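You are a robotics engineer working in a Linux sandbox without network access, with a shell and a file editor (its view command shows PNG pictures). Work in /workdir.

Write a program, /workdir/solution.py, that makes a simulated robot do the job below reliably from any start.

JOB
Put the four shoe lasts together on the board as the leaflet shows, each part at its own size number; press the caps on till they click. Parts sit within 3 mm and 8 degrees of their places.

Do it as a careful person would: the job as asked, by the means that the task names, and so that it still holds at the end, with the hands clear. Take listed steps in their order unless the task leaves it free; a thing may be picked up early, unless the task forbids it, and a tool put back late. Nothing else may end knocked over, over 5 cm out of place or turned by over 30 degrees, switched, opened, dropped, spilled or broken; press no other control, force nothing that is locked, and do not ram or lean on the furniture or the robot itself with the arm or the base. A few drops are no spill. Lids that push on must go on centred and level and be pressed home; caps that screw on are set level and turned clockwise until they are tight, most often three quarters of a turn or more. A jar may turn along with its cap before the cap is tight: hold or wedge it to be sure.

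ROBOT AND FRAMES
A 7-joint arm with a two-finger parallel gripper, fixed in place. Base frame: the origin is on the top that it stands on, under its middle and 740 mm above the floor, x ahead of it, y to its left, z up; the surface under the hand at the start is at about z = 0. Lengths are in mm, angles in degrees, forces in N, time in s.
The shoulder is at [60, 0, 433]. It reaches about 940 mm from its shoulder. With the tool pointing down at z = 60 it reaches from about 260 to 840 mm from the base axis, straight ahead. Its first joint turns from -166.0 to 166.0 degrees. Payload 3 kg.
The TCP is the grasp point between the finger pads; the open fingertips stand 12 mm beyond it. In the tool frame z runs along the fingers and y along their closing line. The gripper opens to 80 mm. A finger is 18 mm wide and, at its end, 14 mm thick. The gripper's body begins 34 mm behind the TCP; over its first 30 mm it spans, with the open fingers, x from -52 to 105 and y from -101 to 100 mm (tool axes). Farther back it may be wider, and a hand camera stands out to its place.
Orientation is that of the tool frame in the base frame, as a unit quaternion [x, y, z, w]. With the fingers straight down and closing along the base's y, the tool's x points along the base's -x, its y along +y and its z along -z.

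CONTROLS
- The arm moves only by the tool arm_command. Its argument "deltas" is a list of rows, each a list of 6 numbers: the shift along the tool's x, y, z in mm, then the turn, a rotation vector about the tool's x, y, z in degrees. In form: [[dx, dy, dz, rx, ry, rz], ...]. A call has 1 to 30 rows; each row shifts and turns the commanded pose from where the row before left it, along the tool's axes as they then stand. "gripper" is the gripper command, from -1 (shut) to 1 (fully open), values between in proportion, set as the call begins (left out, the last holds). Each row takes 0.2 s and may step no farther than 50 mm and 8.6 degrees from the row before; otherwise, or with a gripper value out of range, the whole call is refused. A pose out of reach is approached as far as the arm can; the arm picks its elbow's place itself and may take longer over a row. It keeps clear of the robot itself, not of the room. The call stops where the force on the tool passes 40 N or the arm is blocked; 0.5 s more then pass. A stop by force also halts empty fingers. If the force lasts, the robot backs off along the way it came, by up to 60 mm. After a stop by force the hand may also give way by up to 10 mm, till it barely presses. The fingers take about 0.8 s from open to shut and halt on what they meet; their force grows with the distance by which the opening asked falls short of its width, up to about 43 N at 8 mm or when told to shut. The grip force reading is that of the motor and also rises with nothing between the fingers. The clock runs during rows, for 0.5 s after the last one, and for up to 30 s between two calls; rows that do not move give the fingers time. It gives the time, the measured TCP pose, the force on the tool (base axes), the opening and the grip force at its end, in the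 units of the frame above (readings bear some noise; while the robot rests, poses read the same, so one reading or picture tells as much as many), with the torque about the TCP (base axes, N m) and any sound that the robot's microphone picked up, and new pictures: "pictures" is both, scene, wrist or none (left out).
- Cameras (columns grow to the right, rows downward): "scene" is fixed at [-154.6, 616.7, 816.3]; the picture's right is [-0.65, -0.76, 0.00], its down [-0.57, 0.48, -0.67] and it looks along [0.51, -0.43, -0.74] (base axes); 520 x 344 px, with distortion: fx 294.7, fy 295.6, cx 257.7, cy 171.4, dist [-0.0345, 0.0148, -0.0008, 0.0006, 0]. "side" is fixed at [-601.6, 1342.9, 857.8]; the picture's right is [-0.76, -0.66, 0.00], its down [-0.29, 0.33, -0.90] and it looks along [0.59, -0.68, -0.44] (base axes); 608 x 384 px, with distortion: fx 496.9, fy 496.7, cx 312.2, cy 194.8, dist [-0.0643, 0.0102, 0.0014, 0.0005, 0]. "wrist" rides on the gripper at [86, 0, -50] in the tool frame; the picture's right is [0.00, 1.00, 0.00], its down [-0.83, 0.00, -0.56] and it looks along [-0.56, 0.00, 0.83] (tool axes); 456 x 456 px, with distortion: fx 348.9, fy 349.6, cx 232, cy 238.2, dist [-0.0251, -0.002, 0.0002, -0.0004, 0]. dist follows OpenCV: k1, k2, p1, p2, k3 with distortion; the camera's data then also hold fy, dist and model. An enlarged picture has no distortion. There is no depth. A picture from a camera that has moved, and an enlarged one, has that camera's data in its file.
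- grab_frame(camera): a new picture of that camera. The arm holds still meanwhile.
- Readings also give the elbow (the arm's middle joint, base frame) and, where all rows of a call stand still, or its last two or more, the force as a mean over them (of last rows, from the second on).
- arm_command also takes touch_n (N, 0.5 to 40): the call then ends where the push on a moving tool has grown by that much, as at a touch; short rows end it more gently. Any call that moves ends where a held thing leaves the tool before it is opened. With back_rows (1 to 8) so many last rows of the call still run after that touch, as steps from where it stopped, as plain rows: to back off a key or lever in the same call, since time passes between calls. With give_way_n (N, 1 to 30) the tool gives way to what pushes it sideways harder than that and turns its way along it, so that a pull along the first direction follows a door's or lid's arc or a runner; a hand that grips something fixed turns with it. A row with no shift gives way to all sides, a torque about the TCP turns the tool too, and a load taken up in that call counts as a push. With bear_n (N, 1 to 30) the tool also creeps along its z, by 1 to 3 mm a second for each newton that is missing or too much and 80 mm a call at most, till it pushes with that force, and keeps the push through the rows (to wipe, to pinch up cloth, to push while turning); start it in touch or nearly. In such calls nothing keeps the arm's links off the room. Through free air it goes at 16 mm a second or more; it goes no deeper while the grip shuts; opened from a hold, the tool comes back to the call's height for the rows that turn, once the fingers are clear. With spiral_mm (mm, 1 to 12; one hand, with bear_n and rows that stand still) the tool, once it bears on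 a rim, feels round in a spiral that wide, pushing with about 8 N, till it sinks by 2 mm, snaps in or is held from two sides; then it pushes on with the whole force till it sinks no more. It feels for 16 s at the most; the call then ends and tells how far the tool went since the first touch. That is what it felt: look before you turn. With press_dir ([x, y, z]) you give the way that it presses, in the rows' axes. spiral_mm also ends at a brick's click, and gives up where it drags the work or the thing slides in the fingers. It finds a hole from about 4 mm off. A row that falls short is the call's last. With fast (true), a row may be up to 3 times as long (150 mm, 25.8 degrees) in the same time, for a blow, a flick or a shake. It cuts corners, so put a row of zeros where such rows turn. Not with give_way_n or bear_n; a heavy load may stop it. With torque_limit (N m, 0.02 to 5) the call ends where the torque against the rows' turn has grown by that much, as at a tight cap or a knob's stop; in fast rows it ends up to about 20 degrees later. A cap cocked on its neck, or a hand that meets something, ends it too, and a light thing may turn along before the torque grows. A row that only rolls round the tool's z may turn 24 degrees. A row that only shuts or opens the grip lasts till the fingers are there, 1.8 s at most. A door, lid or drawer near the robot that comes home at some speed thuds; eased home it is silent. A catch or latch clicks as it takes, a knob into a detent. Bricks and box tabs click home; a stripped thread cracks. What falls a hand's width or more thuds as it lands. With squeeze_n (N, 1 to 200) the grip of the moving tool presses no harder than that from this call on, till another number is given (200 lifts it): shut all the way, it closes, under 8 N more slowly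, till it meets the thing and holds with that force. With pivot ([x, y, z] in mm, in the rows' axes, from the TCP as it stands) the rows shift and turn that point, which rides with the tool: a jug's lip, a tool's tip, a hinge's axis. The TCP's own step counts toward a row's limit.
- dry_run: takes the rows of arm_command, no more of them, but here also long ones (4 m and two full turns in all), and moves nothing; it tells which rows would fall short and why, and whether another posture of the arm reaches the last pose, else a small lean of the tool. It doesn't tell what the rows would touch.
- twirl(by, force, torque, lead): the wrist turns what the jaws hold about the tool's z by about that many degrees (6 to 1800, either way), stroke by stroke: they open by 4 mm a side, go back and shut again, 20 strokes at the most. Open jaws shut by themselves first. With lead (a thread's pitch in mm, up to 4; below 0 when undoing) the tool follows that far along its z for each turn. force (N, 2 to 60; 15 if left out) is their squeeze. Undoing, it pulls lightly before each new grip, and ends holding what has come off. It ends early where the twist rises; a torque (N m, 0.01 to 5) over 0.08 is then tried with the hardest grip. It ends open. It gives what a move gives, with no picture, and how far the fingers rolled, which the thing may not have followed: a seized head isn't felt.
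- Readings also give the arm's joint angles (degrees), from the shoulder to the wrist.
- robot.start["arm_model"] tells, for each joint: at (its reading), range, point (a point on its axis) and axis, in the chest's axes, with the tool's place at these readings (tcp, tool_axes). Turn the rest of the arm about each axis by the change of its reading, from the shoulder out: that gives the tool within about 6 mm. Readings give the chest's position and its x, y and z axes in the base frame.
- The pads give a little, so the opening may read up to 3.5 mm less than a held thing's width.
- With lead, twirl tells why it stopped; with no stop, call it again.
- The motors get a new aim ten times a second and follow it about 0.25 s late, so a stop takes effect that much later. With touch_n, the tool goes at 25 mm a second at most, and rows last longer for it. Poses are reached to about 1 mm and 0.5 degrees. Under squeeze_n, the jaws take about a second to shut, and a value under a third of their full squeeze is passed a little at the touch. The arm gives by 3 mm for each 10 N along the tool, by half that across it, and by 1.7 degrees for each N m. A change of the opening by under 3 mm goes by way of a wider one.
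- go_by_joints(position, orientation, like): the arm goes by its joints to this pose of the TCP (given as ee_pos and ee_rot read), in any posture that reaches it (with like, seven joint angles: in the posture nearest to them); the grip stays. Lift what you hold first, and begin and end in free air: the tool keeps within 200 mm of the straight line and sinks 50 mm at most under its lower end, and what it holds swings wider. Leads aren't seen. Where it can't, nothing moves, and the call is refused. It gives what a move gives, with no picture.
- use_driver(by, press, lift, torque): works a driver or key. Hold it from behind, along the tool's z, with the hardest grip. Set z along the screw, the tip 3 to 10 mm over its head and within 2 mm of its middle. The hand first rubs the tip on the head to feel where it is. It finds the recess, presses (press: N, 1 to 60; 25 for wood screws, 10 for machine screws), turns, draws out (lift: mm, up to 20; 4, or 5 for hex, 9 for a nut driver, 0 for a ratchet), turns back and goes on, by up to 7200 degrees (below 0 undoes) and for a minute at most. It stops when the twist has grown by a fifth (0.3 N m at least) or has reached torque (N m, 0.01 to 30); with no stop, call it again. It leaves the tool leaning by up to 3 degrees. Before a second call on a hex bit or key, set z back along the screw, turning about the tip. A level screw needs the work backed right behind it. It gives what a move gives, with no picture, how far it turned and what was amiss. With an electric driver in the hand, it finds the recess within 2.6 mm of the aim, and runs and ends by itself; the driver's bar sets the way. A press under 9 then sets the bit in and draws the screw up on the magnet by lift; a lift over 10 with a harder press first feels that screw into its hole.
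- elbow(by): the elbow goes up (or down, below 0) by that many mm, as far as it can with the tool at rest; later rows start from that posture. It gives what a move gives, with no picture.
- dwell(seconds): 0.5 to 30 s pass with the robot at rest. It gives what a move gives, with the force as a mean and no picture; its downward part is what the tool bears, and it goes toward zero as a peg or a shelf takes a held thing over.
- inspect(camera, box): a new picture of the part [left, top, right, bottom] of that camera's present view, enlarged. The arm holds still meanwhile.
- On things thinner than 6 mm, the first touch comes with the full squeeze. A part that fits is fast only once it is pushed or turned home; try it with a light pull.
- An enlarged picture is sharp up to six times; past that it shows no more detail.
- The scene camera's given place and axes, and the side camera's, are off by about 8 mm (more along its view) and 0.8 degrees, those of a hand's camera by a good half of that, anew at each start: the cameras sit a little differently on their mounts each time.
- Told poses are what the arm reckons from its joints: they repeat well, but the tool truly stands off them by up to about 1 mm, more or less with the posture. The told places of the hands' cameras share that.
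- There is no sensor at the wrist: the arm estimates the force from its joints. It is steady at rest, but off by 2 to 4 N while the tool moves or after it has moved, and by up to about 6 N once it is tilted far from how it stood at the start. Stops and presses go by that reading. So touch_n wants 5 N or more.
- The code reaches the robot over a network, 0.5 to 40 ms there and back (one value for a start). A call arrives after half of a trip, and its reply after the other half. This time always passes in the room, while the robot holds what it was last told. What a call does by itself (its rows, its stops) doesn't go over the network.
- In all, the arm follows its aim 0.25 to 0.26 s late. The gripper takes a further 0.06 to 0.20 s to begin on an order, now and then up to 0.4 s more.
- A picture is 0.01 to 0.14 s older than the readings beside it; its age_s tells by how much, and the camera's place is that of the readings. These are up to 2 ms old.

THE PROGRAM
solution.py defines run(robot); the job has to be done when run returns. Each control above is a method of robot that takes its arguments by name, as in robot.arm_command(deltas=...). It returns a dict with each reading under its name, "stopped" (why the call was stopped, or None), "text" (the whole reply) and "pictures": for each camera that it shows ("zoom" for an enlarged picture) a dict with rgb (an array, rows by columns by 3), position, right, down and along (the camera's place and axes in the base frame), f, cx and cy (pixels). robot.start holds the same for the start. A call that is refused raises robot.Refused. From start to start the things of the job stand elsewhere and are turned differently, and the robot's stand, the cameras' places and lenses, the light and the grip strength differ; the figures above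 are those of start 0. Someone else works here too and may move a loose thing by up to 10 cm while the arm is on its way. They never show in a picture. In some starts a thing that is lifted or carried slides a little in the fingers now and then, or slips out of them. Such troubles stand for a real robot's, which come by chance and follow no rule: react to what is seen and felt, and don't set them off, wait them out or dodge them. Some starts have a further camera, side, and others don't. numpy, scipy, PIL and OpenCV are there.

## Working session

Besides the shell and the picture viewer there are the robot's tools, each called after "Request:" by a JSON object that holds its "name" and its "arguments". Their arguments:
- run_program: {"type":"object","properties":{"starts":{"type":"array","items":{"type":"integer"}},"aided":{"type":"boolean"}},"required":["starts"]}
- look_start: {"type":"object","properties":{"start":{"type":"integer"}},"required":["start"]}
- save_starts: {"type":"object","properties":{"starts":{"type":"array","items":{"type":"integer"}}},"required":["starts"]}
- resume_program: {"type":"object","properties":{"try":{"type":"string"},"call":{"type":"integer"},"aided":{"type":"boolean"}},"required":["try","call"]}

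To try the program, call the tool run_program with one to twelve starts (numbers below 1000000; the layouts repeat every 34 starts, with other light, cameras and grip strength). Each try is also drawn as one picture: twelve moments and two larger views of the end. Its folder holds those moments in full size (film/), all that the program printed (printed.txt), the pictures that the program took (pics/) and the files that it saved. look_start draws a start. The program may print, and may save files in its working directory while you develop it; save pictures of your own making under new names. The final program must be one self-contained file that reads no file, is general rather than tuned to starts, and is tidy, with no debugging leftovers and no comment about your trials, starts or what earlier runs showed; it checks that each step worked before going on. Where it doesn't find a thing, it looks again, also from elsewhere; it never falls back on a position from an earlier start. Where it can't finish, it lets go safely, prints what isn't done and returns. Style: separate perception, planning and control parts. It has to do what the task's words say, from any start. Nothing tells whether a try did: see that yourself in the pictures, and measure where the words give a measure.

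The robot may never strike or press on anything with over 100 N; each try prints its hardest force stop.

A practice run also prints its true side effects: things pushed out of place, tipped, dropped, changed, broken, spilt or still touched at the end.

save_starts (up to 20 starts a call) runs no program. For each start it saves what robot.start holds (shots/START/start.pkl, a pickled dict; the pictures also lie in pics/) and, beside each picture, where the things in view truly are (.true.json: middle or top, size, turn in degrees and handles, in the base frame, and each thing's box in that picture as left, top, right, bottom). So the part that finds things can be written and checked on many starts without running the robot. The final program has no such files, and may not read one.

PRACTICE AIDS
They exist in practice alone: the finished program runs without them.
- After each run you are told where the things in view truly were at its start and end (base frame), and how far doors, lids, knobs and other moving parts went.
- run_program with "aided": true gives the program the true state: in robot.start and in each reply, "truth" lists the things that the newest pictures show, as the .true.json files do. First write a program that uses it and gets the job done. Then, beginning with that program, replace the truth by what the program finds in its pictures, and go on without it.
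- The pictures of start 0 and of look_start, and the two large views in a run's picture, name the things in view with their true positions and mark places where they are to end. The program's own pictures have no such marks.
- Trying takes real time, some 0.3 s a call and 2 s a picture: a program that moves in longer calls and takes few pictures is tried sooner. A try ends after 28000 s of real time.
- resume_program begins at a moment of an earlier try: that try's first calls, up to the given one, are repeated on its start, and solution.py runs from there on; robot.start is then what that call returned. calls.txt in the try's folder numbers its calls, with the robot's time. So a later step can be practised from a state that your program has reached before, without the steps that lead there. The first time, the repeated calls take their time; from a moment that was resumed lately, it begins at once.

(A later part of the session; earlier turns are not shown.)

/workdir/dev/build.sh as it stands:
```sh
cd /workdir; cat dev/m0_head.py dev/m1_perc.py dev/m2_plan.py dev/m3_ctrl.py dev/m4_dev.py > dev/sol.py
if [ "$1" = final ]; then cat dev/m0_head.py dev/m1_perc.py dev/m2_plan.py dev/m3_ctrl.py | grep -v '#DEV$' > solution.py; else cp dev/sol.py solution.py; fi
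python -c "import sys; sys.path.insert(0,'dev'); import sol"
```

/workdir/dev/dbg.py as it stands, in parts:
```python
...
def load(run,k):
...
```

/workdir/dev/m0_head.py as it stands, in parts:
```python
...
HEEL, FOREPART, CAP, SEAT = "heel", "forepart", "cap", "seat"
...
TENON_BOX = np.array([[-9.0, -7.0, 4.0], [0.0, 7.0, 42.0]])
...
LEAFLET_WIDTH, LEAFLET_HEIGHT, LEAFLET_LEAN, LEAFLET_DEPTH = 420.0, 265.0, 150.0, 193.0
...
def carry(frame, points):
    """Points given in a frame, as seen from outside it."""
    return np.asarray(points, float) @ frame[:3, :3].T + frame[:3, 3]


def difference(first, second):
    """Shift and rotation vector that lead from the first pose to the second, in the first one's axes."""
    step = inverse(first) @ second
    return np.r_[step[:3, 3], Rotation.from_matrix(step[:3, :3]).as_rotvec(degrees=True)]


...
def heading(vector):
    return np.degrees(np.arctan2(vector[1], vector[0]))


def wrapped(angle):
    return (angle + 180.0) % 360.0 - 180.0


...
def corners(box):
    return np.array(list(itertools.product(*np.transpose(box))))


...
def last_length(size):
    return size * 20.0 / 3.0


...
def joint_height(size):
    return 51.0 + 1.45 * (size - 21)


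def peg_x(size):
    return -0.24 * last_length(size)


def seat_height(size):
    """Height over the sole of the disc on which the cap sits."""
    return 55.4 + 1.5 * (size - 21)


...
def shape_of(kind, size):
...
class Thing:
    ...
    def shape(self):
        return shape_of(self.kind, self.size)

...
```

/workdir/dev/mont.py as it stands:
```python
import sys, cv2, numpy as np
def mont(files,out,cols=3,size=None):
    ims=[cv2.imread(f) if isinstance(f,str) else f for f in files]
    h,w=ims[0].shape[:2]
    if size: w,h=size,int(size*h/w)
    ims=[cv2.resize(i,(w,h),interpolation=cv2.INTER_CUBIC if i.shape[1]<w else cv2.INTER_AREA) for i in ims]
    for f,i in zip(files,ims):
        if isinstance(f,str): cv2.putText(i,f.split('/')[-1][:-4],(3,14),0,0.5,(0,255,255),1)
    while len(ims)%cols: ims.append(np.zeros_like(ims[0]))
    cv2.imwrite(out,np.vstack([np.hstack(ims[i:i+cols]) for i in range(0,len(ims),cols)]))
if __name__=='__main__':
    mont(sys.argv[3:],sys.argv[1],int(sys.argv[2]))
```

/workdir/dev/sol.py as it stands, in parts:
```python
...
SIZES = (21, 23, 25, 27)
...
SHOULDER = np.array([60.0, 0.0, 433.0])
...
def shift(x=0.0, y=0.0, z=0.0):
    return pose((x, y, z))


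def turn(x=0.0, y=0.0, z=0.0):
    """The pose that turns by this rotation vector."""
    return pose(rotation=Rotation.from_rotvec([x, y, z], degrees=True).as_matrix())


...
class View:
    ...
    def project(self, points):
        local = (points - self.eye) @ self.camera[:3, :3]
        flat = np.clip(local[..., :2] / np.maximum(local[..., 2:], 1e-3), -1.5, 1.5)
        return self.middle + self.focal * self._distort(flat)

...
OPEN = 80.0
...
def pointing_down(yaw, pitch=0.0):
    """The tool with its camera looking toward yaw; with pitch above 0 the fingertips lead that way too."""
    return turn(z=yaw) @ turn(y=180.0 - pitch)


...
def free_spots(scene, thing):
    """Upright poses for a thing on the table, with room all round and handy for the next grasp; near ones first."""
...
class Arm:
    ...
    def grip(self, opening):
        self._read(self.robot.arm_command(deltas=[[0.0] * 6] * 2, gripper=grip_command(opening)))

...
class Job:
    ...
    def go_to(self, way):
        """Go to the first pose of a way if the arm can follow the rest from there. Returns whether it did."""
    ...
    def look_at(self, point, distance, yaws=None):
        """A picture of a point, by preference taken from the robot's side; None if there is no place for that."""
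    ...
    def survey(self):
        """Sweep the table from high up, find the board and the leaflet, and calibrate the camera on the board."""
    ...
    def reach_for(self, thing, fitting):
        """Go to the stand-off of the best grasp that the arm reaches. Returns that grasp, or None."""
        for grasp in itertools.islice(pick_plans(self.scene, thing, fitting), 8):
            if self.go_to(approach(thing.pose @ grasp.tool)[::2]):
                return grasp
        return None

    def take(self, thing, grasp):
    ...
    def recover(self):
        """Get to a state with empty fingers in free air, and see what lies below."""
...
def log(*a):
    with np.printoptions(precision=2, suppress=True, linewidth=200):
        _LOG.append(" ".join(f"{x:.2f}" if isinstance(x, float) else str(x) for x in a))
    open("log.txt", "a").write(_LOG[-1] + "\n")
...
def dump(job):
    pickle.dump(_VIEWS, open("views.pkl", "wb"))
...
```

View /workdir/pics/a.png

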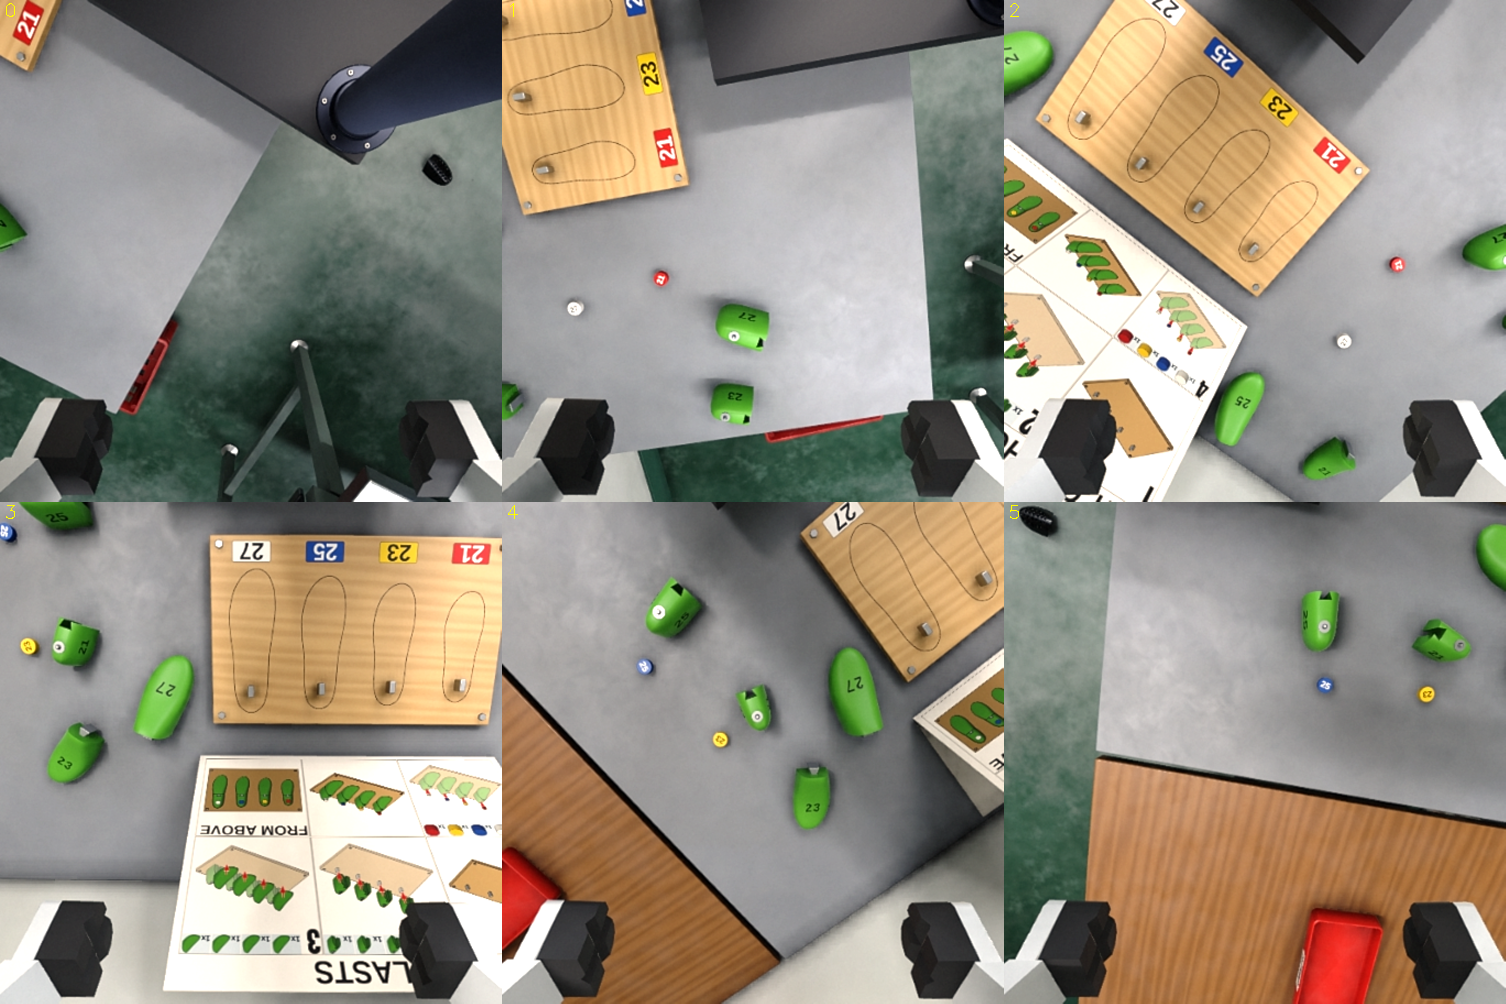

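```bash
cd /workdir; awk '/take forepart 25/,0' runs/016_start27/log.txt | cut -c1-130 | grep -v swing | tr '\n' '|' | sed 's/|  \[view \([0-9]*\) t=[0-9.]*\]/ [v\1]/g' | tr '|' '\n' | grep -v ' over ' | head -50
```

```text
take forepart 25 [262.11 556.95  -0.  ] cost 0.00 True t 218.10 [v41]
 hover [ 0.63 -0.26 -0.   -0.    0.    0.48] [  18.8   51.1   49.1  115.6  -59.    43.  -178.2] [v42]
 at grasp [ 0.08 -0.28  0.    0.    0.   -0.07] 0.97 0.57 [ 0.31  0.42  0.65 -0.12  0.26 -0.25]
 width 50.30 51.34 26.50
 relax [  18.7   49.5   49.5  116.4  -57.9   43.2 -178.9] [267.  533.7 139.5] [v43]
 in hand [ 0.11 -0.03  0.01 -0.01 -0.88 -0.06] 0.96 0.40 50.30
 heel [ 0.23 -0.41 -0.   -0.    0.   -1.01] 0.96 0.57 [   7.2   20.4   18.9  171.4   31.2  -12.8 -185.4] [v44]
 in hand [-0.39 -0.16  2.76 -0.14  0.88 -0.04] 0.87 0.32 50.20
 entry [-0.5  -0.38 -2.95 -0.06  0.92  0.  ] [-0.7, -1.5, 2.4]
 STOP [336.7, 85.5, 89.1] [0.3, 2.0, 1.5] 50.20 stopped in row 1: the force on the tool changed by as much as was aske
 seated [ 0.63  0.38 49.48 -0.04  0.7  -0.09] [0.3, 2.0, 1.5] [v48]
 in hand [ 0.45 -0.63 -0.11  0.1   4.55  0.44] 0.85 0.39 49.30
 heel [-0.54 -0.26 -0.   -0.    0.    0.26] 0.94 0.55 [   7.6   21.    18.1  171.3   29.3  -13.  -183. ] [v49]
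 in hand [-1.18 -0.11  2.84  0.13  7.13  0.1 ] 0.89 0.46 49.30
 entry [-0.56  0.14 -3.33 -0.06  7.05 -0.15] [-0.4, -0.6, 1.6] [v53]
 in hand [-0.69  0.1   0.67  0.07  0.98 -0.05] 0.90 0.49 49.30
 heel [ 0.4   0.22 -0.    0.    0.    0.61] 0.92 0.51 [  23.    17.     0.6  165.5   30.5    9.2 -185.9] [v54]
 in hand [-0.3   0.04  2.95  0.07  2.54 -0.02] 0.81 0.44 49.20
 entry [-0.44  0.72 -3.18  0.04  2.5   0.01] [-0.9, 0.0, 3.8]
 STOP [342.0, 83.9, 83.7] [-3.1, 0.7, 0.9] 49.00 stopped in row 1: the force on the tool changed by as much as was aske
 seated [-0.03  1.09 45.74  0.12  2.35 -0.05] [-3.1, 0.7, 0.9] [v58]
 in hand [ 3.86  0.06  8.05  0.15  5.35 -0.05] 0.69 0.42 49.00
 heel [-0.08  0.24 -0.    0.    0.   -0.46] 0.91 0.49 [  22.8   17.3   -1.3  163.8   26.1   14.3 -184. ] [v59]
 STOP [347.2, 85.4, 85.6] [-0.7, -0.4, -0.5] 48.80 stopped in row 2: the force on the tool changed by as much as was aske [v62]
 in hand [-1.86  0.02  5.68  0.2  13.89 -0.03] 0.72 0.47 48.80
 entry [-0.22 -0.99  2.84  0.15 13.85  0.41] [-0.7, -0.4, -0.5] [v63]
 in hand [ 0.78  0.25  0.1   0.5   4.71 -0.06] 0.83 0.59 48.80
 heel [-0.55 -0.87  0.    0.   -0.   -0.85] 0.83 0.14 [  20.2   24.5   -5.1  150.1   18.3   40.4 -181.8] [v64]
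 STOP [351.4, 85.6, 83.9] [0.4, 1.0, 1.3] 48.80 stopped in row 2: the force on the tool changed by as much as was aske [v67]
 in hand [ 0.  0.  0.  0. -0.  0.] 0.00 0.00 48.80
TROUBLE forepart 25: it has shifted in the fingers
```

```bash
cd /workdir; python dev/dbg.py 016_start27 43 46 47 48 52 57
```

```text
(no output)
```

View /workdir/pics/a.png

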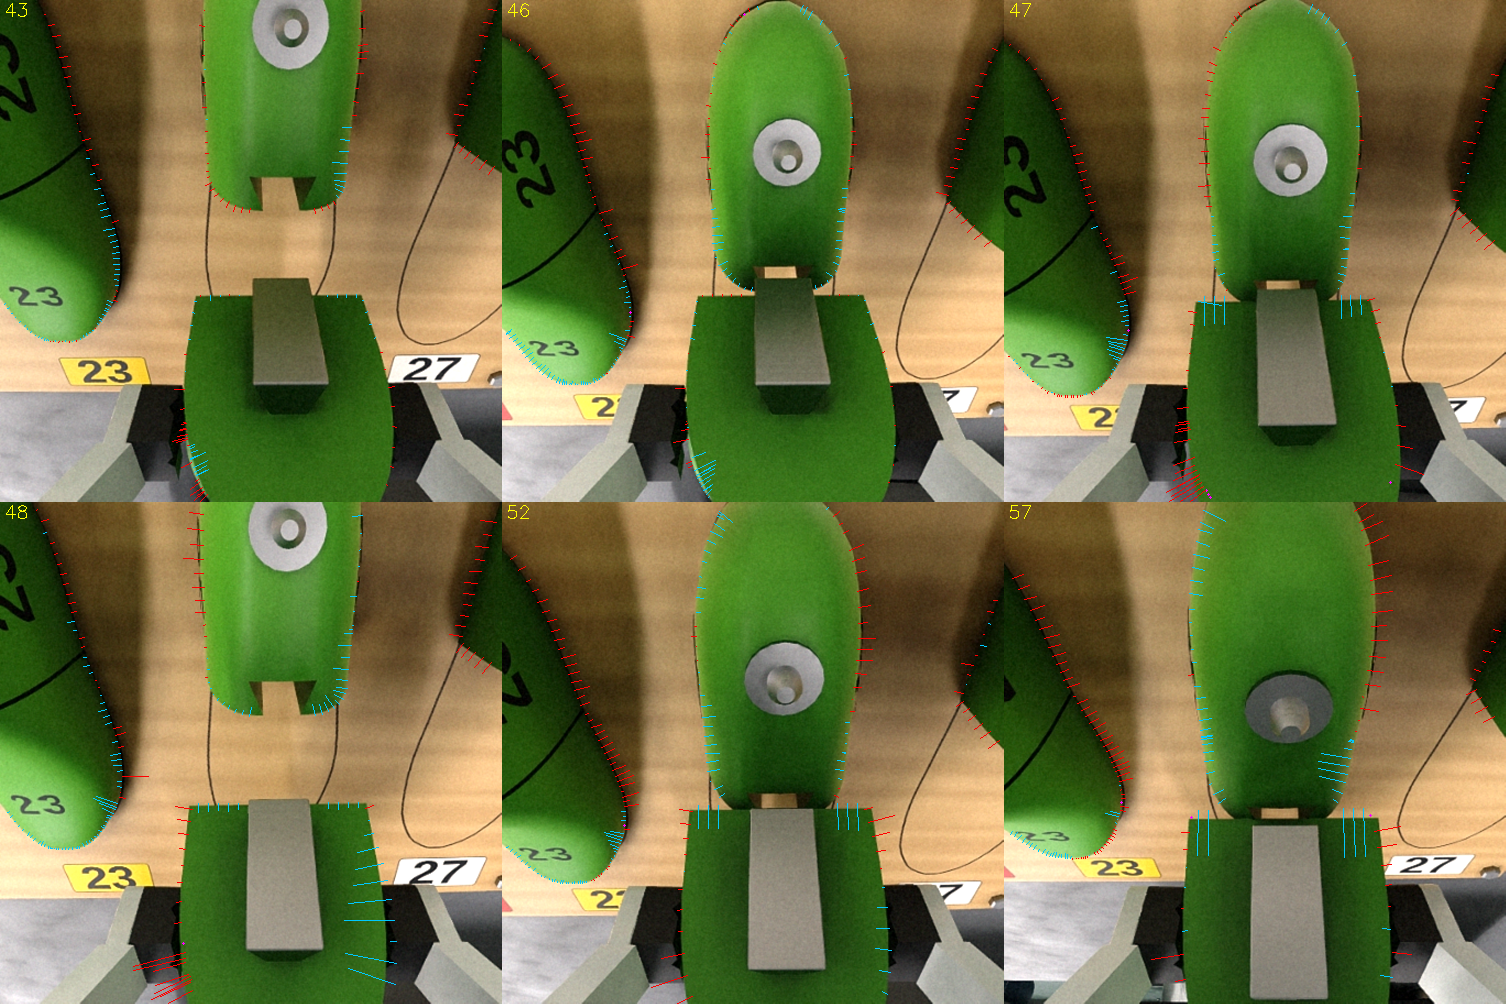

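```bash
cd /workdir; for d in runs/01[2-6]_start*; do [ -f $d/log.txt ] && echo "$d $(grep -E '^ entry' $d/log.txt | sed 's/ entry \[//; s/\].*//' | awk '{printf "(%s %s %s p%s) ", $1,$2,$3,$5}')"; done | cut -c6-200
python - <<'E'
import json,glob,collections
c=collections.Counter()
for s in range(34):
    names=collections.defaultdict(set)
    for f in glob.glob(f'shots/{s}/pics/*.true.json'):
        for t in json.load(open(f))['things']: names[t['name']].add(tuple(t['centre']))
    c[tuple(sorted((k,len(v)) for k,v in names.items()))]+=1
for k,v in c.items(): print(v,k)
E
```

```text
012_start0 (0.43 0.69 -6.15 p0.07) (0.09 -0.92 -6.83 p-0.01) 
012_start1 (-0.95 0.1 -6.58 p-0.26) (-0.81 0.21 -6.5 p-0.12) 
012_start11 (0.56 -0.29 -6.48 p0.07) (0.32 -0.34 -7.21 p-0.18) (-0.6 -0.22 -6.64 p0.29) (-0.63 -0.04 -6.06 p0.15) 
012_start6 (-0.33 0.84 -6.74 p-0.3) (-0.19 -0.53 -6.88 p0.06) (0.96 -0.02 -6.72 p-0.1) 
014_start0 (-0.11 0.43 -6.25 p-0.24) (-0.17 0.02 -6.55 p-0.31) (0.85 -0.28 -6.92 p-0.22) (0.14 0.2 -6.58 p-0.41) 
014_start1 (0.17 -0.58 -6.99 p-0.09) (0.65 -0.79 -6.6 p-0.14) (0.15 -0.52 -6.7 p-0.28) 
014_start18 (-0.81 -0.85 -6.3 p0.03) (0.49 -0.02 -6.69 p-0.18) 
014_start2 (-0.59 -0.38 -6.4 p-0.09) (0.14 0.13 -6.5 p-0.22) 
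014_start20 (0.53 0.2 -6.84 p-0.22) (-0.14 0.04 -6.79 p-0.06) 
014_start3 (0.33 -0.35 -6.24 p0.22) (-0.45 0.17 -2.08 p1.01) (-0.12 -0. -2.27 p0.37) (-0.16 0.02 -1.95 p0.65) (-0.32 -0.31 -2.06 p0.36) (-0.38 0.11 -1.83 p0.68) (1.29 -0.04 -6.5 p0.53) (-0.55 -0.
014_start6 (-0.08 1.02 -6.8 p-0.26) (0.52 -0.41 -5.9 p0.34) (0.33 -0.82 -6.73 p-0.41) (0.32 -0.31 -6.11 p0.23) 
014_start9 (-0.29 -0.01 -6.55 p0.34) (-0.15 0.48 -6.78 p-0.07) (0.34 0.66 -6.54 p0.23) (-0.34 0.68 -6.45 p-0.25) 
016_start1 (-0.2 -0.21 -6.5 p0.14) (0.36 0.36 -7.08 p-0.19) (-0.05 -0. -6.8 p-0.33) (0.88 -0.5 -6.5 p-0.73) 
016_start12 (0.18 -0.53 -6.54 p-0.28) (0.28 0.02 -6.62 p-0.09) (0.02 -0.33 -6.35 p0.52) (-0.48 0.27 -6.9 p0.1) 
016_start20 (0.43 0.64 -6.66 p-0.32) (-0.01 -0.11 -6.84 p0.12) (0.45 0.58 -7.2 p-0.06) 
016_start27 (-0.1 -0.64 -6.62 p0.4) (-0.5 -0.38 -2.95 p0.92) (-0.56 0.14 -3.33 p7.05) (-0.44 0.72 -3.18 p2.5) (-0.22 -0.99 2.84 p13.85) 
016_start3 (0.26 0.47 -6.75 p0.17) (0.5 -0.36 -6.84 p0.05) (-0.88 -0.4 -7.11 p-0.3) (-0.04 0.35 -6.23 p0.02) 
016_start4 (0.58 -0.34 -6.17 p-0.11) (-0.18 0.5 -7.05 p0.01) (-0.11 -0.49 -6.32 p0.2) (0.39 0.98 -6.38 p-0.12) 
9 (('heel block', 4), ('last forepart', 4), ('size cap', 4))
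21 (('heel block', 4), ('last forepart', 4), ('leaflet', 1), ('size cap', 4))
3 (('heel block', 4), ('last forepart', 4), ('leaflet', 1), ('size cap', 3))
1 (('heel block', 4), ('last forepart', 4), ('leaflet', 1), ('size cap', 2))
```

```bash
cd /workdir; cat > dev/q1.py <<'E'
import sys,json,glob,pickle; sys.path.insert(0,'dev')
from dbg import *
def truth(s):
    T={}
    for f in glob.glob(f'shots/{s%34}/pics/*.true.json'):
        for t in json.load(open(f))['things']: T[(t['name'],tuple(t['centre']))]=t
    return list(T.values())
if __name__=='__main__':
  for d in sorted(glob.glob('runs/01[46]_start*')):
    s=int(d.split('start')[1])
    try: V=pickle.load(open(d+'/views.pkl','rb'))
    except Exception: continue
    st=V[-1]['state']; lf=[t for t in truth(s) if t['name']=='leaflet'][0]
    c=carry(st['leaflet'],[-LEAFLET_DEPTH/2,0,0]); print(s,(c[:2]-lf['centre'][:2]).round(1),round(wrapped(heading(st['leaflet'][:,0])+90-lf['yaw']),1),lf['size'],lf['centre'][:2],lf['yaw'],'rel',difference(st['board'],st['leaflet'])[[0,1,5]])
E
python dev/q1.py
```

```text
Traceback (most recent call last):
  File "/workdir/dev/q1.py", line 13, in <module>
    st=V[-1]['state']; lf=[t for t in truth(s) if t['name']=='leaflet'][0]
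                          ~~~~~~~~~~~~~~~~~~~~~~~~~~~~~~~~~~~~~~~~~~~~~^^^
IndexError: list index out of range
```

```bash
cd /workdir; sed -i "s/lf=\[t for t in truth(s) if t\['name'\]=='leaflet'\]\[0\]/lf=[t for t in truth(s) if t['name']=='leaflet']\n    if not lf: print(s,'no leaflet',st['leaflet'][:2,3],difference(st['board'],st['leaflet'])[[0,1,5]]); continue\n    lf=lf[0]/" dev/q1.py; python dev/q1.py; grep -v '^  \[' runs/014_start3/log.txt | grep -A22 'take forepart' | grep -E 'take|entry|heel \[|STOP|in hand' | cut -c1-110 | sed -n 6,22p
```

```text
0 no leaflet [496.35  38.75] [-135.    42.     0.5]
1 [ 1.5 -3.2] -0.5 [420.0, 193.0, 265.0] [546.0, 185.0] -90.0 rel [-140.    -4.    -0.5]
18 [-1.2  1.7] -0.0 [420.0, 193.0, 265.0] [577.0, -95.0] -89.0 rel [-120.   24.    1.]
2 [ 1.2 -2.4] 0.4 [420.0, 193.0, 265.0] [406.0, 407.0] -45.0 rel [-118.    32.     0.5]
20 [-0.5 -0.3] -0.0 [420.0, 193.0, 265.0] [591.0, 130.0] -90.0 rel [-133.    0.    0.]
3 [ 0.5 -2.3] 0.0 [420.0, 193.0, 265.0] [536.0, 31.0] -89.0 rel [-130.  -48.    1.]
6 [-0.6  1.4] 0.4 [420.0, 193.0, 265.0] [586.0, -166.0] -94.0 rel [-130.    88.    -3.5]
9 [ 1.3 -2.1] 0.4 [420.0, 193.0, 265.0] [463.0, 384.0] -44.0 rel [-143.   -10.     1.5]
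1 [ 1.4 -1.9] 0.0 [420.0, 193.0, 265.0] [546.0, 185.0] -90.0 rel [-140.   -4.    0.]
12 [ 1.7 -0.6] -0.5 [420.0, 193.0, 265.0] [551.0, 50.0] -89.0 rel [-145.    32.     0.5]
20 [-0.4 -0.6] -0.1 [420.0, 193.0, 265.0] [591.0, 130.0] -90.0 rel [-133.    0.    0.]
27 [ 0.6 -0.6] 0.5 [420.0, 193.0, 265.0] [590.0, 132.0] -90.0 rel [-133.     0.     0.5]
3 [ 0.1 -1.5] 0.5 [420.0, 193.0, 265.0] [536.0, 31.0] -89.0 rel [-130.   -48.     1.5]
4 no leaflet [493.38 -45.66] [-133.  -24.    0.]
 entry [ 0.33 -0.35 -6.24 -0.11  0.22  0.04] [1.8, 0.5, 0.8]
take forepart 25 [ 53.   299.08  -0.  ] cost 0.00 True t 231.50
 in hand [-2.85 -0.27 10.35 -0.08 16.46  0.18] 0.97 0.46 50.00
 heel [-0.19 -1.04 -0.   -0.    0.   -0.39] 0.97 0.48 [  6.3  20.8  -5.8 161.  130.6   2.7  49.8]
 STOP [290.2, -66.5, 93.4] [2.7, 2.6, 4.3] 50.00 stopped in row 2: the force on the tool changed by as much as
 in hand [-0.34 -0.09  0.7  -0.11  0.99  0.05] 0.92 0.42 50.00
 entry [-0.45  0.17 -2.08 -0.03  1.01  0.2 ] [2.7, 2.6, 4.3]
 in hand [-0.13 -0.04  0.02 -0.09  0.46  0.02] 0.93 0.46 50.00
 heel [-0.09  0.05 -0.    0.    0.    0.98] 0.93 0.44 [-39.8  38.3  35.3 147.1 126.9 -29.6  45.8]
 STOP [290.4, -66.5, 93.9] [1.9, -0.1, 0.6] 50.00 stopped in row 2: the force on the tool changed by as much a
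 in hand [-0.02  0.01  0.11 -0.07  0.56 -0.01] 0.97 0.42 50.00
 entry [-0.12 -0.   -2.27 -0.03  0.37  0.3 ] [1.9, -0.1, 0.6]
 in hand [-0.22 -0.04  0.11 -0.07  0.55  0.02] 0.94 0.46 50.00
 heel [-0.42  0.19 -0.    0.    0.    0.24] 0.92 0.44 [-38.6  38.5  33.9 146.1 129.  -30.2  42.9]
take forepart 27 [ 369.09 -288.45   -0.  ] cost 0.00 True t 301.90
take forepart 27 [ 347.03 -334.83   -0.  ] cost 0.00 True t 311.30
 in hand [ 0.26 -0.43 -0.41 -0.01 -0.54  0.27] 0.97 0.27 52.50
```

```bash
cd /workdir; cat > dev/q2.py <<'E'
import sys; sys.path.insert(0,'dev')
from dbg import *
def com(shape):
    r=shape.rings; c=r.mean(axis=1,keepdims=True)
    tri=np.linalg.norm(np.cross(r-c,np.roll(r,-1,axis=1)-c),axis=-1)/2
    cen=((r+np.roll(r,-1,axis=1)+c)/3*tri[...,None]).sum(1)/tri.sum(1)[:,None]
    w=tri.sum(1)*np.linalg.norm(np.gradient(c[:,0],axis=0)*([1,0,0] if np.ptp(r[0,:,0])==0 else [0,0,1]),axis=1)
    return (cen*w[:,None]).sum(0)/w.sum(), w.sum()
n=8000; i=np.arange(n)+.5; z=1-2*i/n; ph=i*np.pi*(3-5**.5); D=np.c_[np.sqrt(1-z*z)*np.cos(ph),np.sqrt(1-z*z)*np.sin(ph),z]
nb=KDTree(D).query(D,9)[1]
for kind,size in ((HEEL,21),(HEEL,27),(FOREPART,21),(FOREPART,27),(CAP,21)):
    sh=shape_of(kind,size); c,vol=com(sh)
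    P=np.vstack([sh.rings.reshape(-1,3)]+([corners(TENON_BOX)] if kind==FOREPART else [[[peg_x(size),0,seat_height(size)+5]]] if kind==HEEL else []))
    h=((P-c)@D.T).max(0); nx=nb[np.arange(n),h[nb].argmin(1)]
    for _ in range(12): nx=nx[nx]
    print(kind,size,'com',c,'L',last_length(size),'H',joint_height(size),'vol',round(vol/1000))
    for m in sorted(set(nx),key=lambda m:-(nx==m).sum())[:9]:
        ins=nx==m; edge=ins&(nx[nb]!=m).any(1)
        print('  down',D[m],'h %.1f share %.2f barrier %.2f  nearest edge %.0f deg'%(h[m],ins.mean(),h[edge].min()-h[m],np.degrees(np.arccos((D[edge]@D[m]).max()))))
E
python dev/q2.py
```

```text
heel 21 com [-24.44   0.    23.88] L 140.0 H 51.0 vol 90
  down [-0.07  0.99  0.11] h 18.1 share 0.36 barrier 12.49  nearest edge 51 deg
  down [-0.06 -0.99  0.1 ] h 18.0 share 0.34 barrier 12.49  nearest edge 52 deg
  down [ 1. -0.  0.] h 24.5 share 0.14 barrier 6.43  nearest edge 35 deg
  down [-0.02 -0.   -1.  ] h 24.4 share 0.13 barrier 6.15  nearest edge 32 deg
  down [-1.   -0.04  0.01] h 31.6 share 0.01 barrier 0.00  nearest edge nan deg
  down [0.27 0.02 0.96] h 32.8 share 0.01 barrier 0.00  nearest edge 0 deg
  down [ 0.26 -0.16  0.95] h 32.7 share 0.01 barrier 0.00  nearest edge 0 deg
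  down [ 0.67  0.   -0.74] h 34.2 share 0.01 barrier 0.00  nearest edge 0 deg
  down [ 0.76 -0.   -0.64] h 34.1 share 0.01 barrier 0.00  nearest edge 0 deg
heel 27 com [-31.43  -0.    27.96] L 180.0 H 59.7 vol 161
  down [-0.06 -0.99  0.1 ] h 21.3 share 0.35 barrier 14.57  nearest edge 54 deg
  down [-0.07  0.99  0.11] h 21.3 share 0.34 barrier 14.56  nearest edge 53 deg
  down [-0.02 -0.   -1.  ] h 28.6 share 0.14 barrier 7.25  nearest edge 32 deg
  down [ 1. -0.  0.] h 31.5 share 0.12 barrier 7.06  nearest edge 33 deg
  down [0.19 0.24 0.95] h 37.3 share 0.01 barrier 0.00  nearest edge 0 deg
  down [0.21 0.09 0.97] h 37.8 share 0.01 barrier 0.11  nearest edge 2 deg
  down [-1.   -0.04  0.01] h 40.6 share 0.01 barrier 0.00  nearest edge nan deg
  down [0.22 0.01 0.98] h 37.9 share 0.01 barrier 0.00  nearest edge 0 deg
  down [ 0.76 -0.   -0.64] h 42.1 share 0.01 barrier 0.00  nearest edge 0 deg
forepart 21 com [30.44 -1.   15.39] L 140.0 H 51.0 vol 93
  down [-0.02 -0.   -1.  ] h 15.9 share 0.30 barrier 12.10  nearest edge 49 deg
  down [0.26 0.77 0.59] h 21.2 share 0.21 barrier 0.00  nearest edge 0 deg
  down [-0.02 -0.96  0.28] h 22.1 share 0.15 barrier 0.00  nearest edge nan deg
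  down [ 0.42 -0.02  0.91] h 20.2 share 0.05 barrier 0.26  nearest edge 2 deg
  down [ 0.29 -0.58  0.76] h 21.9 share 0.04 barrier 0.27  nearest edge 2 deg
  down [ 0.38 -0.2   0.9 ] h 21.1 share 0.03 barrier 0.00  nearest edge 0 deg
  down [0.29 0.71 0.64] h 20.9 share 0.03 barrier 0.00  nearest edge 0 deg
  down [0.41 0.21 0.89] h 20.3 share 0.03 barrier 0.24  nearest edge 4 deg
  down [-1.   -0.01 -0.02] h 39.7 share 0.02 barrier 0.48  nearest edge 6 deg
forepart 27 com [39.14 -1.   18.01] L 180.0 H 59.7 vol 166
  down [-0.02 -0.   -1.  ] h 18.7 share 0.30 barrier 14.30  nearest edge 47 deg
  down [0.16 0.86 0.49] h 25.8 share 0.19 barrier 0.00  nearest edge nan deg
  down [-0.06 -0.98  0.2 ] h 26.3 share 0.15 barrier 0.00  nearest edge 0 deg
  down [0.27 0.7  0.66] h 24.9 share 0.04 barrier 0.00  nearest edge nan deg
  down [0.38 0.09 0.92] h 24.0 share 0.04 barrier 0.30  nearest edge 2 deg
  down [ 0.23 -0.64  0.73] h 26.5 share 0.04 barrier 0.03  nearest edge 2 deg
  down [ 0.37 -0.13  0.92] h 24.3 share 0.04 barrier 0.00  nearest edge 0 deg
  down [ 0.34 -0.36  0.87] h 25.5 share 0.02 barrier 0.41  nearest edge 2 deg
  down [ 0.16 -0.8   0.58] h 25.9 share 0.02 barrier 0.42  nearest edge 4 deg
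cap 21 com [0.  0.  5.5] L 140.0 H 51.0 vol 4
  down [-0.02 -0.   -1.  ] h 5.7 share 0.26 barrier 5.72  nearest edge 56 deg
  down [0.01 0.01 1.  ] h 5.7 share 0.26 barrier 5.72  nearest edge 56 deg
  down [ 0.94 -0.35  0.  ] h 10.0 share 0.01 barrier 0.03  nearest edge 2 deg
  down [0.85 0.53 0.  ] h 10.0 share 0.01 barrier 0.04  nearest edge 2 deg
  down [0.09 1.   0.  ] h 10.0 share 0.01 barrier 0.05  nearest edge 2 deg
  down [-1.    0.05 -0.  ] h 10.0 share 0.01 barrier 0.05  nearest edge 2 deg
  down [-0.64 -0.76 -0.  ] h 10.0 share 0.01 barrier 0.05  nearest edge 2 deg
  down [ 0.22 -0.98 -0.  ] h 10.0 share 0.01 barrier 0.04  nearest edge 2 deg
  down [0.98 0.21 0.01] h 10.0 share 0.01 barrier 0.03  nearest edge 2 deg/workdir/dev/q2.py:19: RuntimeWarning: invalid value encountered in arccos
  print('  down',D[m],'h %.1f share %.2f barrier %.2f  nearest edge %.0f deg'%(h[m],ins.mean(),h[edge].min()-h[m],np.degrees(np.arccos((D[edge]@D[m]).max()))))
```

```bash
cd /workdir; cat > dev/x1.py <<'E'

def run(robot):
    job = Job(robot); arm = job.arm
    rng = np.random.default_rng(int(abs(robot.start["ee_pos"][1]) * 10))
    drops = []
    try:
        job.survey(); scene = job.scene
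        order = [scene.thing(k, s) for s in SIZES for k in (CAP, HEEL, FOREPART)]
        for thing in order:
            try:
                if thing.pose is None: continue
                grasp = job.reach_for(thing, False)
                if not grasp: continue
                job.current = thing
                job.take(thing, grasp)
                spot = free_spots(scene, thing)[0][:3, 3]
                for _ in range(20):
                    b = heading(spot - SHOULDER)
                    tool = shift(spot[0], spot[1], rng.uniform(100, 130)) @ pointing_down(b + rng.choice([0, 90]), rng.uniform(-45, 45)) @ turn(x=rng.uniform(-35, 35))
                    if job.go_to([tool]): break
                arm.grip(OPEN); job.held = None; thing.pose = None
                robot.dwell(seconds=1.5)
                first = len(_VIEWS); truths = []
                for side in (0, 110, -110):
                    v = job.look_at(spot * [1, 1, 0], 330, b + side + np.array([0, 20, -20, 40, -40]))
                    if v: truths.append(robot.grab_frame(camera="wrist").get("truth"))
                drops.append(dict(kind=thing.kind, size=thing.size, spot=spot, views=list(range(first, len(_VIEWS))), truths=truths))
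                near = [t for t in truths[-1] if np.linalg.norm(np.array(t["centre"][:2]) - spot[:2]) < 200 and t["name"] == {HEEL: "heel block", FOREPART: "last forepart", CAP: "size cap"}[thing.kind]]
                if near:
                    t = min(near, key=lambda t: np.linalg.norm(np.array(t["centre"][:2]) - spot[:2]))
                    thing.pose = shift(*(np.array(t["centre"]) - thing.shape.centre))
                    log("DROP", thing, spot, drops[-1]["views"], t)
            except Trouble as trouble:
                log("TROUBLE", thing, trouble); job.recover()
    finally:
        dump(job); pickle.dump(drops, open("drops.pkl", "wb"))
E
sh dev/build.sh; cat dev/sol.py dev/x1.py > solution.py
```

```text
(no output)
```

Request:
{"name": "run_program", "arguments": {"starts": [1,4,12], "aided": true}}

```text
start 1: the program crashed; ended at 166 s after 113 calls; force stops 0; side effects: ls cap23 is still touched; picture: runs/017_start1/film.png
truly, at the start (base frame, mm): heel block middle [231.0, -313.0, 30.0], turned 52.0 degrees; last forepart middle [267.0, 588.0, 25.0], turned 81.0 degrees; heel block middle [336.0, 452.0, 32.0], turned -129.0 degrees; last forepart middle [294.0, -178.0, 27.0], turned 82.0 degrees; heel block middle [171.0, -207.0, 33.0], turned 99.0 degrees; last forepart middle [458.0, 564.0, 28.0], turned -6.0 degrees; heel block middle [29.0, 421.0, 35.0], turned -11.0 degrees; last forepart middle [254.0, -91.0, 30.0], turned -94.0 degrees; size cap middle [140.0, 593.0, 6.0], turned 11.0 degrees; size cap middle [385.0, -238.0, 6.0], turned -90.0 degrees; size cap middle [538.0, -110.0, 6.0], turned 139.0 degrees; size cap middle [360.0, 585.0, 6.0], turned 99.0 degrees; leaflet middle [546.0, 185.0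, 133.0], turned -90.0 degrees
truly, at the end (base frame, mm): heel block middle [377.0, -148.0, 28.0], turned -164.0 degrees; last forepart middle [253.0, 615.0, 25.0], turned 162.0 degrees; heel block middle [336.0, 452.0, 32.0], turned -129.0 degrees; last forepart middle [294.0, -178.0, 27.0], turned 82.0 degrees; heel block middle [171.0, -207.0, 33.0], turned 99.0 degrees; last forepart middle [458.0, 564.0, 28.0], turned -6.0 degrees; heel block middle [29.0, 421.0, 35.0], turned -11.0 degrees; last forepart middle [254.0, -91.0, 30.0], turned -94.0 degrees; size cap middle [122.0, 505.0, 6.0], turned -12.0 degrees; size cap middle [384.0, -238.0, 116.0], turned -90.0 degrees; size cap middle [538.0, -110.0, 6.0], turned 139.0 degrees; size cap middle [360.0, 585.0, 6.0], turned 99.0 degrees
Traceback (most recent call last):
  File "solution.py", line 1631, in run
    spot = free_spots(scene, thing)[0][:3, 3]
           ~~~~~~~~~~~~~~~~~~~~~~~~^^^
IndexError: list index out of range

start 4: the program ran to its end; ended at 500 s after 346 calls; force stops 0; side effects: none; picture: runs/017_start4/film.png
truly, at the start (base frame, mm): heel block middle [248.0, -424.0, 30.0], turned 133.0 degrees; last forepart middle [405.0, 166.0, 25.0], turned -53.0 degrees; heel block middle [398.0, 281.0, 32.0], turned -51.0 degrees; last forepart middle [451.0, -454.0, 27.0], turned -153.0 degrees; heel block middle [123.0, -300.0, 33.0], turned -16.0 degrees; last forepart middle [302.0, 409.0, 28.0], turned -100.0 degrees; heel block middle [252.0, 286.0, 35.0], turned -1.0 degrees; last forepart middle [387.0, -332.0, 30.0], turned -104.0 degrees; size cap middle [521.0, 422.0, 6.0], turned -129.0 degrees; size cap middle [257.0, -499.0, 6.0], turned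 101.0 degrees; size cap middle [179.0, -373.0, 6.0], turned 50.0 degrees; size cap middle [501.0, 225.0, 6.0], turned 148.0 degrees
truly, at the end (base frame, mm): heel block middle [586.0, 373.0, 28.0], turned 135.0 degrees; last forepart middle [487.0, 377.0, 25.0], turned 77.0 degrees; heel block middle [473.0, 179.0, 17.0], turned -162.0 degrees; last forepart middle [210.0, -552.0, 27.0], turned 67.0 degrees; heel block middle [270.0, -431.0, 17.0], turned -57.0 degrees; last forepart middle [371.0, 360.0, 28.0], turned -107.0 degrees; heel block middle [210.0, 327.0, 18.0], turned 68.0 degrees; last forepart middle [454.0, -419.0, 16.0], turned -77.0 degrees; size cap middle [475.0, 319.0, 6.0], turned 63.0 degrees; size cap middle [513.0, -568.0, 6.0], turned 60.0 degrees; size cap middle [358.0, -425.0, 6.0], turned 125.0 degrees; size cap middle [358.0, 223.0, 6.0], turned 126.0 degrees; leaflet middle [589.0, -47.0, 133.0], turned -90.0 degrees

start 12: the program crashed; ended at 397 s after 273 calls; force stops 0; side effects: ls cap27 is still touched; picture: runs/017_start12/film.png
truly, at the start (base frame, mm): heel block middle [241.0, -464.0, 30.0], turned -99.0 degrees; last forepart middle [541.0, 407.0, 25.0], turned -154.0 degrees; heel block middle [196.0, 334.0, 32.0], turned -103.0 degrees; last forepart middle [311.0, -315.0, 27.0], turned -136.0 degrees; heel block middle [101.0, -288.0, 33.0], turned 90.0 degrees; last forepart middle [260.0, 460.0, 28.0], turned -175.0 degrees; heel block middle [66.0, 423.0, 35.0], turned 147.0 degrees; last forepart middle [371.0, -143.0, 30.0], turned -84.0 degrees; size cap middle [-13.0, 462.0, 6.0], turned -120.0 degrees; size cap middle [486.0, -226.0, 6.0], turned -4.0 degrees; size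 cap middle [159.0, -143.0, 6.0], turned 117.0 degrees; size cap middle [409.0, 282.0, 6.0], turned 38.0 degrees; leaflet middle [551.0, 50.0, 133.0], turned -89.0 degrees
truly, at the end (base frame, mm): heel block middle [195.0, -385.0, 16.0], turned 120.0 degrees; last forepart middle [610.0, 385.0, 25.0], turned -147.0 degrees; heel block middle [520.0, 343.0, 31.0], turned 64.0 degrees; last forepart middle [417.0, -310.0, 27.0], turned 112.0 degrees; heel block middle [417.0, 368.0, 33.0], turned -33.0 degrees; last forepart middle [312.0, 400.0, 8.0], turned 25.0 degrees; heel block middle [66.0, 423.0, 35.0], turned 147.0 degrees; last forepart middle [371.0, -143.0, 30.0], turned -84.0 degrees; size cap middle [0.0, 312.0, 6.0], turned 115.0 degrees; size cap middle [486.0, -226.0, 6.0], turned -4.0 degrees; size cap middle [198.0, -237.0, 6.0], turned 149.0 degrees; size cap middle [363.0, 263.0, 102.0], turned 37.0 degrees; leaflet middle [551.0, 50.0, 133.0], turned -89.0 degrees
Traceback (most recent call last):
  File "solution.py", line 1631, in run
    spot = free_spots(scene, thing)[0][:3, 3]
           ~~~~~~~~~~~~~~~~~~~~~~~~^^^
IndexError: list index out of range
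```

```bash
cd /workdir; grep -hE 'DROP|TROUBLE' runs/017_start*/log.txt | sed "s/'name': '[a-z ]*', //; s/, 'box.*//; s/'//g" | cut -c1-200
cat > dev/q3.py <<'E'
import sys; sys.path.insert(0,'dev')
from dbg import *
ims=[]
for run in ('017_start1','017_start4','017_start12'):
    for d in pickle.load(open(f'runs/{run}/drops.pkl','rb')):
        for k in d['views'][:1]:
            v,sc,_=load(run,k)
            nm={HEEL: "heel block", FOREPART: "last forepart", CAP: "size cap"}[d['kind']]
            t=min([t for t in d['truths'][-1] if t['name']==nm],key=lambda t:np.linalg.norm(np.array(t['centre'][:2])-d['spot'][:2]))
            c=v.project(np.array(t['centre'])); r=22 if d['kind']==CAP else 75
            im=cv2.getRectSubPix((v.rgb*1.2).clip(0,255).astype(np.uint8)[...,::-1].copy(),(2*r,2*r),tuple(map(float,c)))
            im=cv2.resize(im,(200,200),interpolation=cv2.INTER_CUBIC); cv2.putText(im,f"{run[9:]} {d['kind'][0]}{d['size']} t{t['tilt']}",(2,12),0,.45,(0,255,255),1); ims.append(im)
mont(ims,'pics/a.png',7)
E
python dev/q3.py
```

```text
DROP cap 21 [108.81 557.87   0.  ] [12, 13, 14] {centre: [122.0, 505.0, 6.0], size: [20.0, 20.0, 11.0], yaw: -12.0, tilt: 180, foot_top_z: [0.0, 11.0]}
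DROP heel 21 [ 450.14 -167.8     0.  ] [17, 18, 19] {centre: [377.0, -148.0, 28.0], size: [40.0, 56.0, 60.0], yaw: -164.0, tilt: 90, foot_top_z: [0.0, 56.0]}
DROP forepart 21 [261.35 608.59   0.  ] [22, 23, 24] {centre: [253.0, 615.0, 25.0], size: [50.0, 93.0, 51.0], yaw: 162.0, tilt: 0, foot_top_z: [0.0, 51.0]}
DROP cap 21 [  4.43 315.14   0.  ] [12, 13, 14] {centre: [0.0, 312.0, 6.0], size: [20.0, 20.0, 11.0], yaw: 115.0, tilt: 0, foot_top_z: [0.0, 11.0]}
DROP heel 21 [ 213.01 -491.3     0.  ] [17, 18, 19] {centre: [195.0, -385.0, 16.0], size: [40.0, 56.0, 60.0], yaw: 120.0, tilt: 103, foot_top_z: [-14.0, 45.0]}
DROP forepart 21 [574.01 383.04   0.  ] [22, 23, 24] {centre: [610.0, 385.0, 25.0], size: [50.0, 93.0, 51.0], yaw: -147.0, tilt: 0, foot_top_z: [0.0, 51.0]}
TROUBLE cap 23 something is in the way
DROP heel 23 [450.16 423.66   0.  ] [29, 30, 31] {centre: [520.0, 343.0, 31.0], size: [42.0, 61.0, 63.0], yaw: 64.0, tilt: 90, foot_top_z: [0.0, 61.0]}
DROP forepart 23 [ 345.26 -402.86    0.  ] [34, 35, 36] {centre: [417.0, -310.0, 27.0], size: [53.0, 101.0, 54.0], yaw: 112.0, tilt: 0, foot_top_z: [0.0, 54.0]}
DROP cap 25 [ 243.54 -262.13    0.  ] [39, 40, 41] {centre: [198.0, -237.0, 6.0], size: [20.0, 20.0, 11.0], yaw: 149.0, tilt: 0, foot_top_z: [0.0, 11.0]}
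DROP heel 25 [414.22 377.23   0.  ] [44, 45, 46] {centre: [417.0, 368.0, 33.0], size: [45.0, 66.0, 66.0], yaw: -33.0, tilt: 0, foot_top_z: [0.0, 66.0]}
DROP forepart 25 [308.54 429.14   0.  ] [49, 50, 51] {centre: [312.0, 400.0, 8.0], size: [56.0, 109.0, 56.0], yaw: 25.0, tilt: 155, foot_top_z: [-43.0, 60.0]}
DROP cap 21 [477.19 417.19   0.  ] [12, 13, 14] {centre: [475.0, 319.0, 6.0], size: [20.0, 20.0, 11.0], yaw: 63.0, tilt: 180, foot_top_z: [0.0, 11.0]}
DROP heel 21 [504.24 409.95   0.  ] [17, 18, 19] {centre: [586.0, 373.0, 28.0], size: [40.0, 56.0, 60.0], yaw: 135.0, tilt: 90, foot_top_z: [0.0, 56.0]}
DROP forepart 21 [517.45 405.17   0.  ] [22, 23, 24] {centre: [487.0, 377.0, 25.0], size: [50.0, 93.0, 51.0], yaw: 77.0, tilt: 0, foot_top_z: [0.0, 51.0]}
DROP cap 23 [ 283.99 -480.34    0.  ] [27, 28, 29] {centre: [179.0, -373.0, 6.0], size: [20.0, 20.0, 11.0], yaw: 50.0, tilt: 0, foot_top_z: [0.0, 11.0]}
DROP heel 23 [402.9  253.05   0.  ] [32, 33, 34] {centre: [473.0, 179.0, 17.0], size: [42.0, 61.0, 63.0], yaw: -162.0, tilt: 102, foot_top_z: [-14.0, 47.0]}
DROP forepart 23 [ 256.63 -517.34    0.  ] [37, 38, 39] {centre: [210.0, -552.0, 27.0], size: [53.0, 101.0, 54.0], yaw: 67.0, tilt: 0, foot_top_z: [0.0, 54.0]}
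DROP cap 25 [ 245.95 -398.78    0.  ] [42, 43, 44] {centre: [358.0, -425.0, 6.0], size: [20.0, 20.0, 11.0], yaw: 125.0, tilt: 180, foot_top_z: [0.0, 11.0]}
DROP heel 25 [ 178.8  -410.81    0.  ] [47, 48, 49] {centre: [270.0, -431.0, 17.0], size: [45.0, 66.0, 66.0], yaw: -57.0, tilt: 103, foot_top_z: [-15.0, 50.0]}
TROUBLE forepart 25 it is not between the fingers
DROP cap 27 [371.28 217.96   0.  ] [55, 56, 57] {centre: [358.0, 223.0, 6.0], size: [20.0, 20.0, 11.0], yaw: 126.0, tilt: 0, foot_top_z: [0.0, 11.0]}
DROP heel 27 [279.41 258.99   0.  ] [60, 61, 62] {centre: [210.0, 327.0, 18.0], size: [47.0, 72.0, 69.0], yaw: 68.0, tilt: 102, foot_top_z: [-16.0, 52.0]}
DROP forepart 27 [ 440.87 -447.84    0.  ] [65, 66, 67] {centre: [454.0, -419.0, 16.0], size: [59.0, 117.0, 59.0], yaw: -77.0, tilt: 128, foot_top_z: [-35.0, 67.0]}
```

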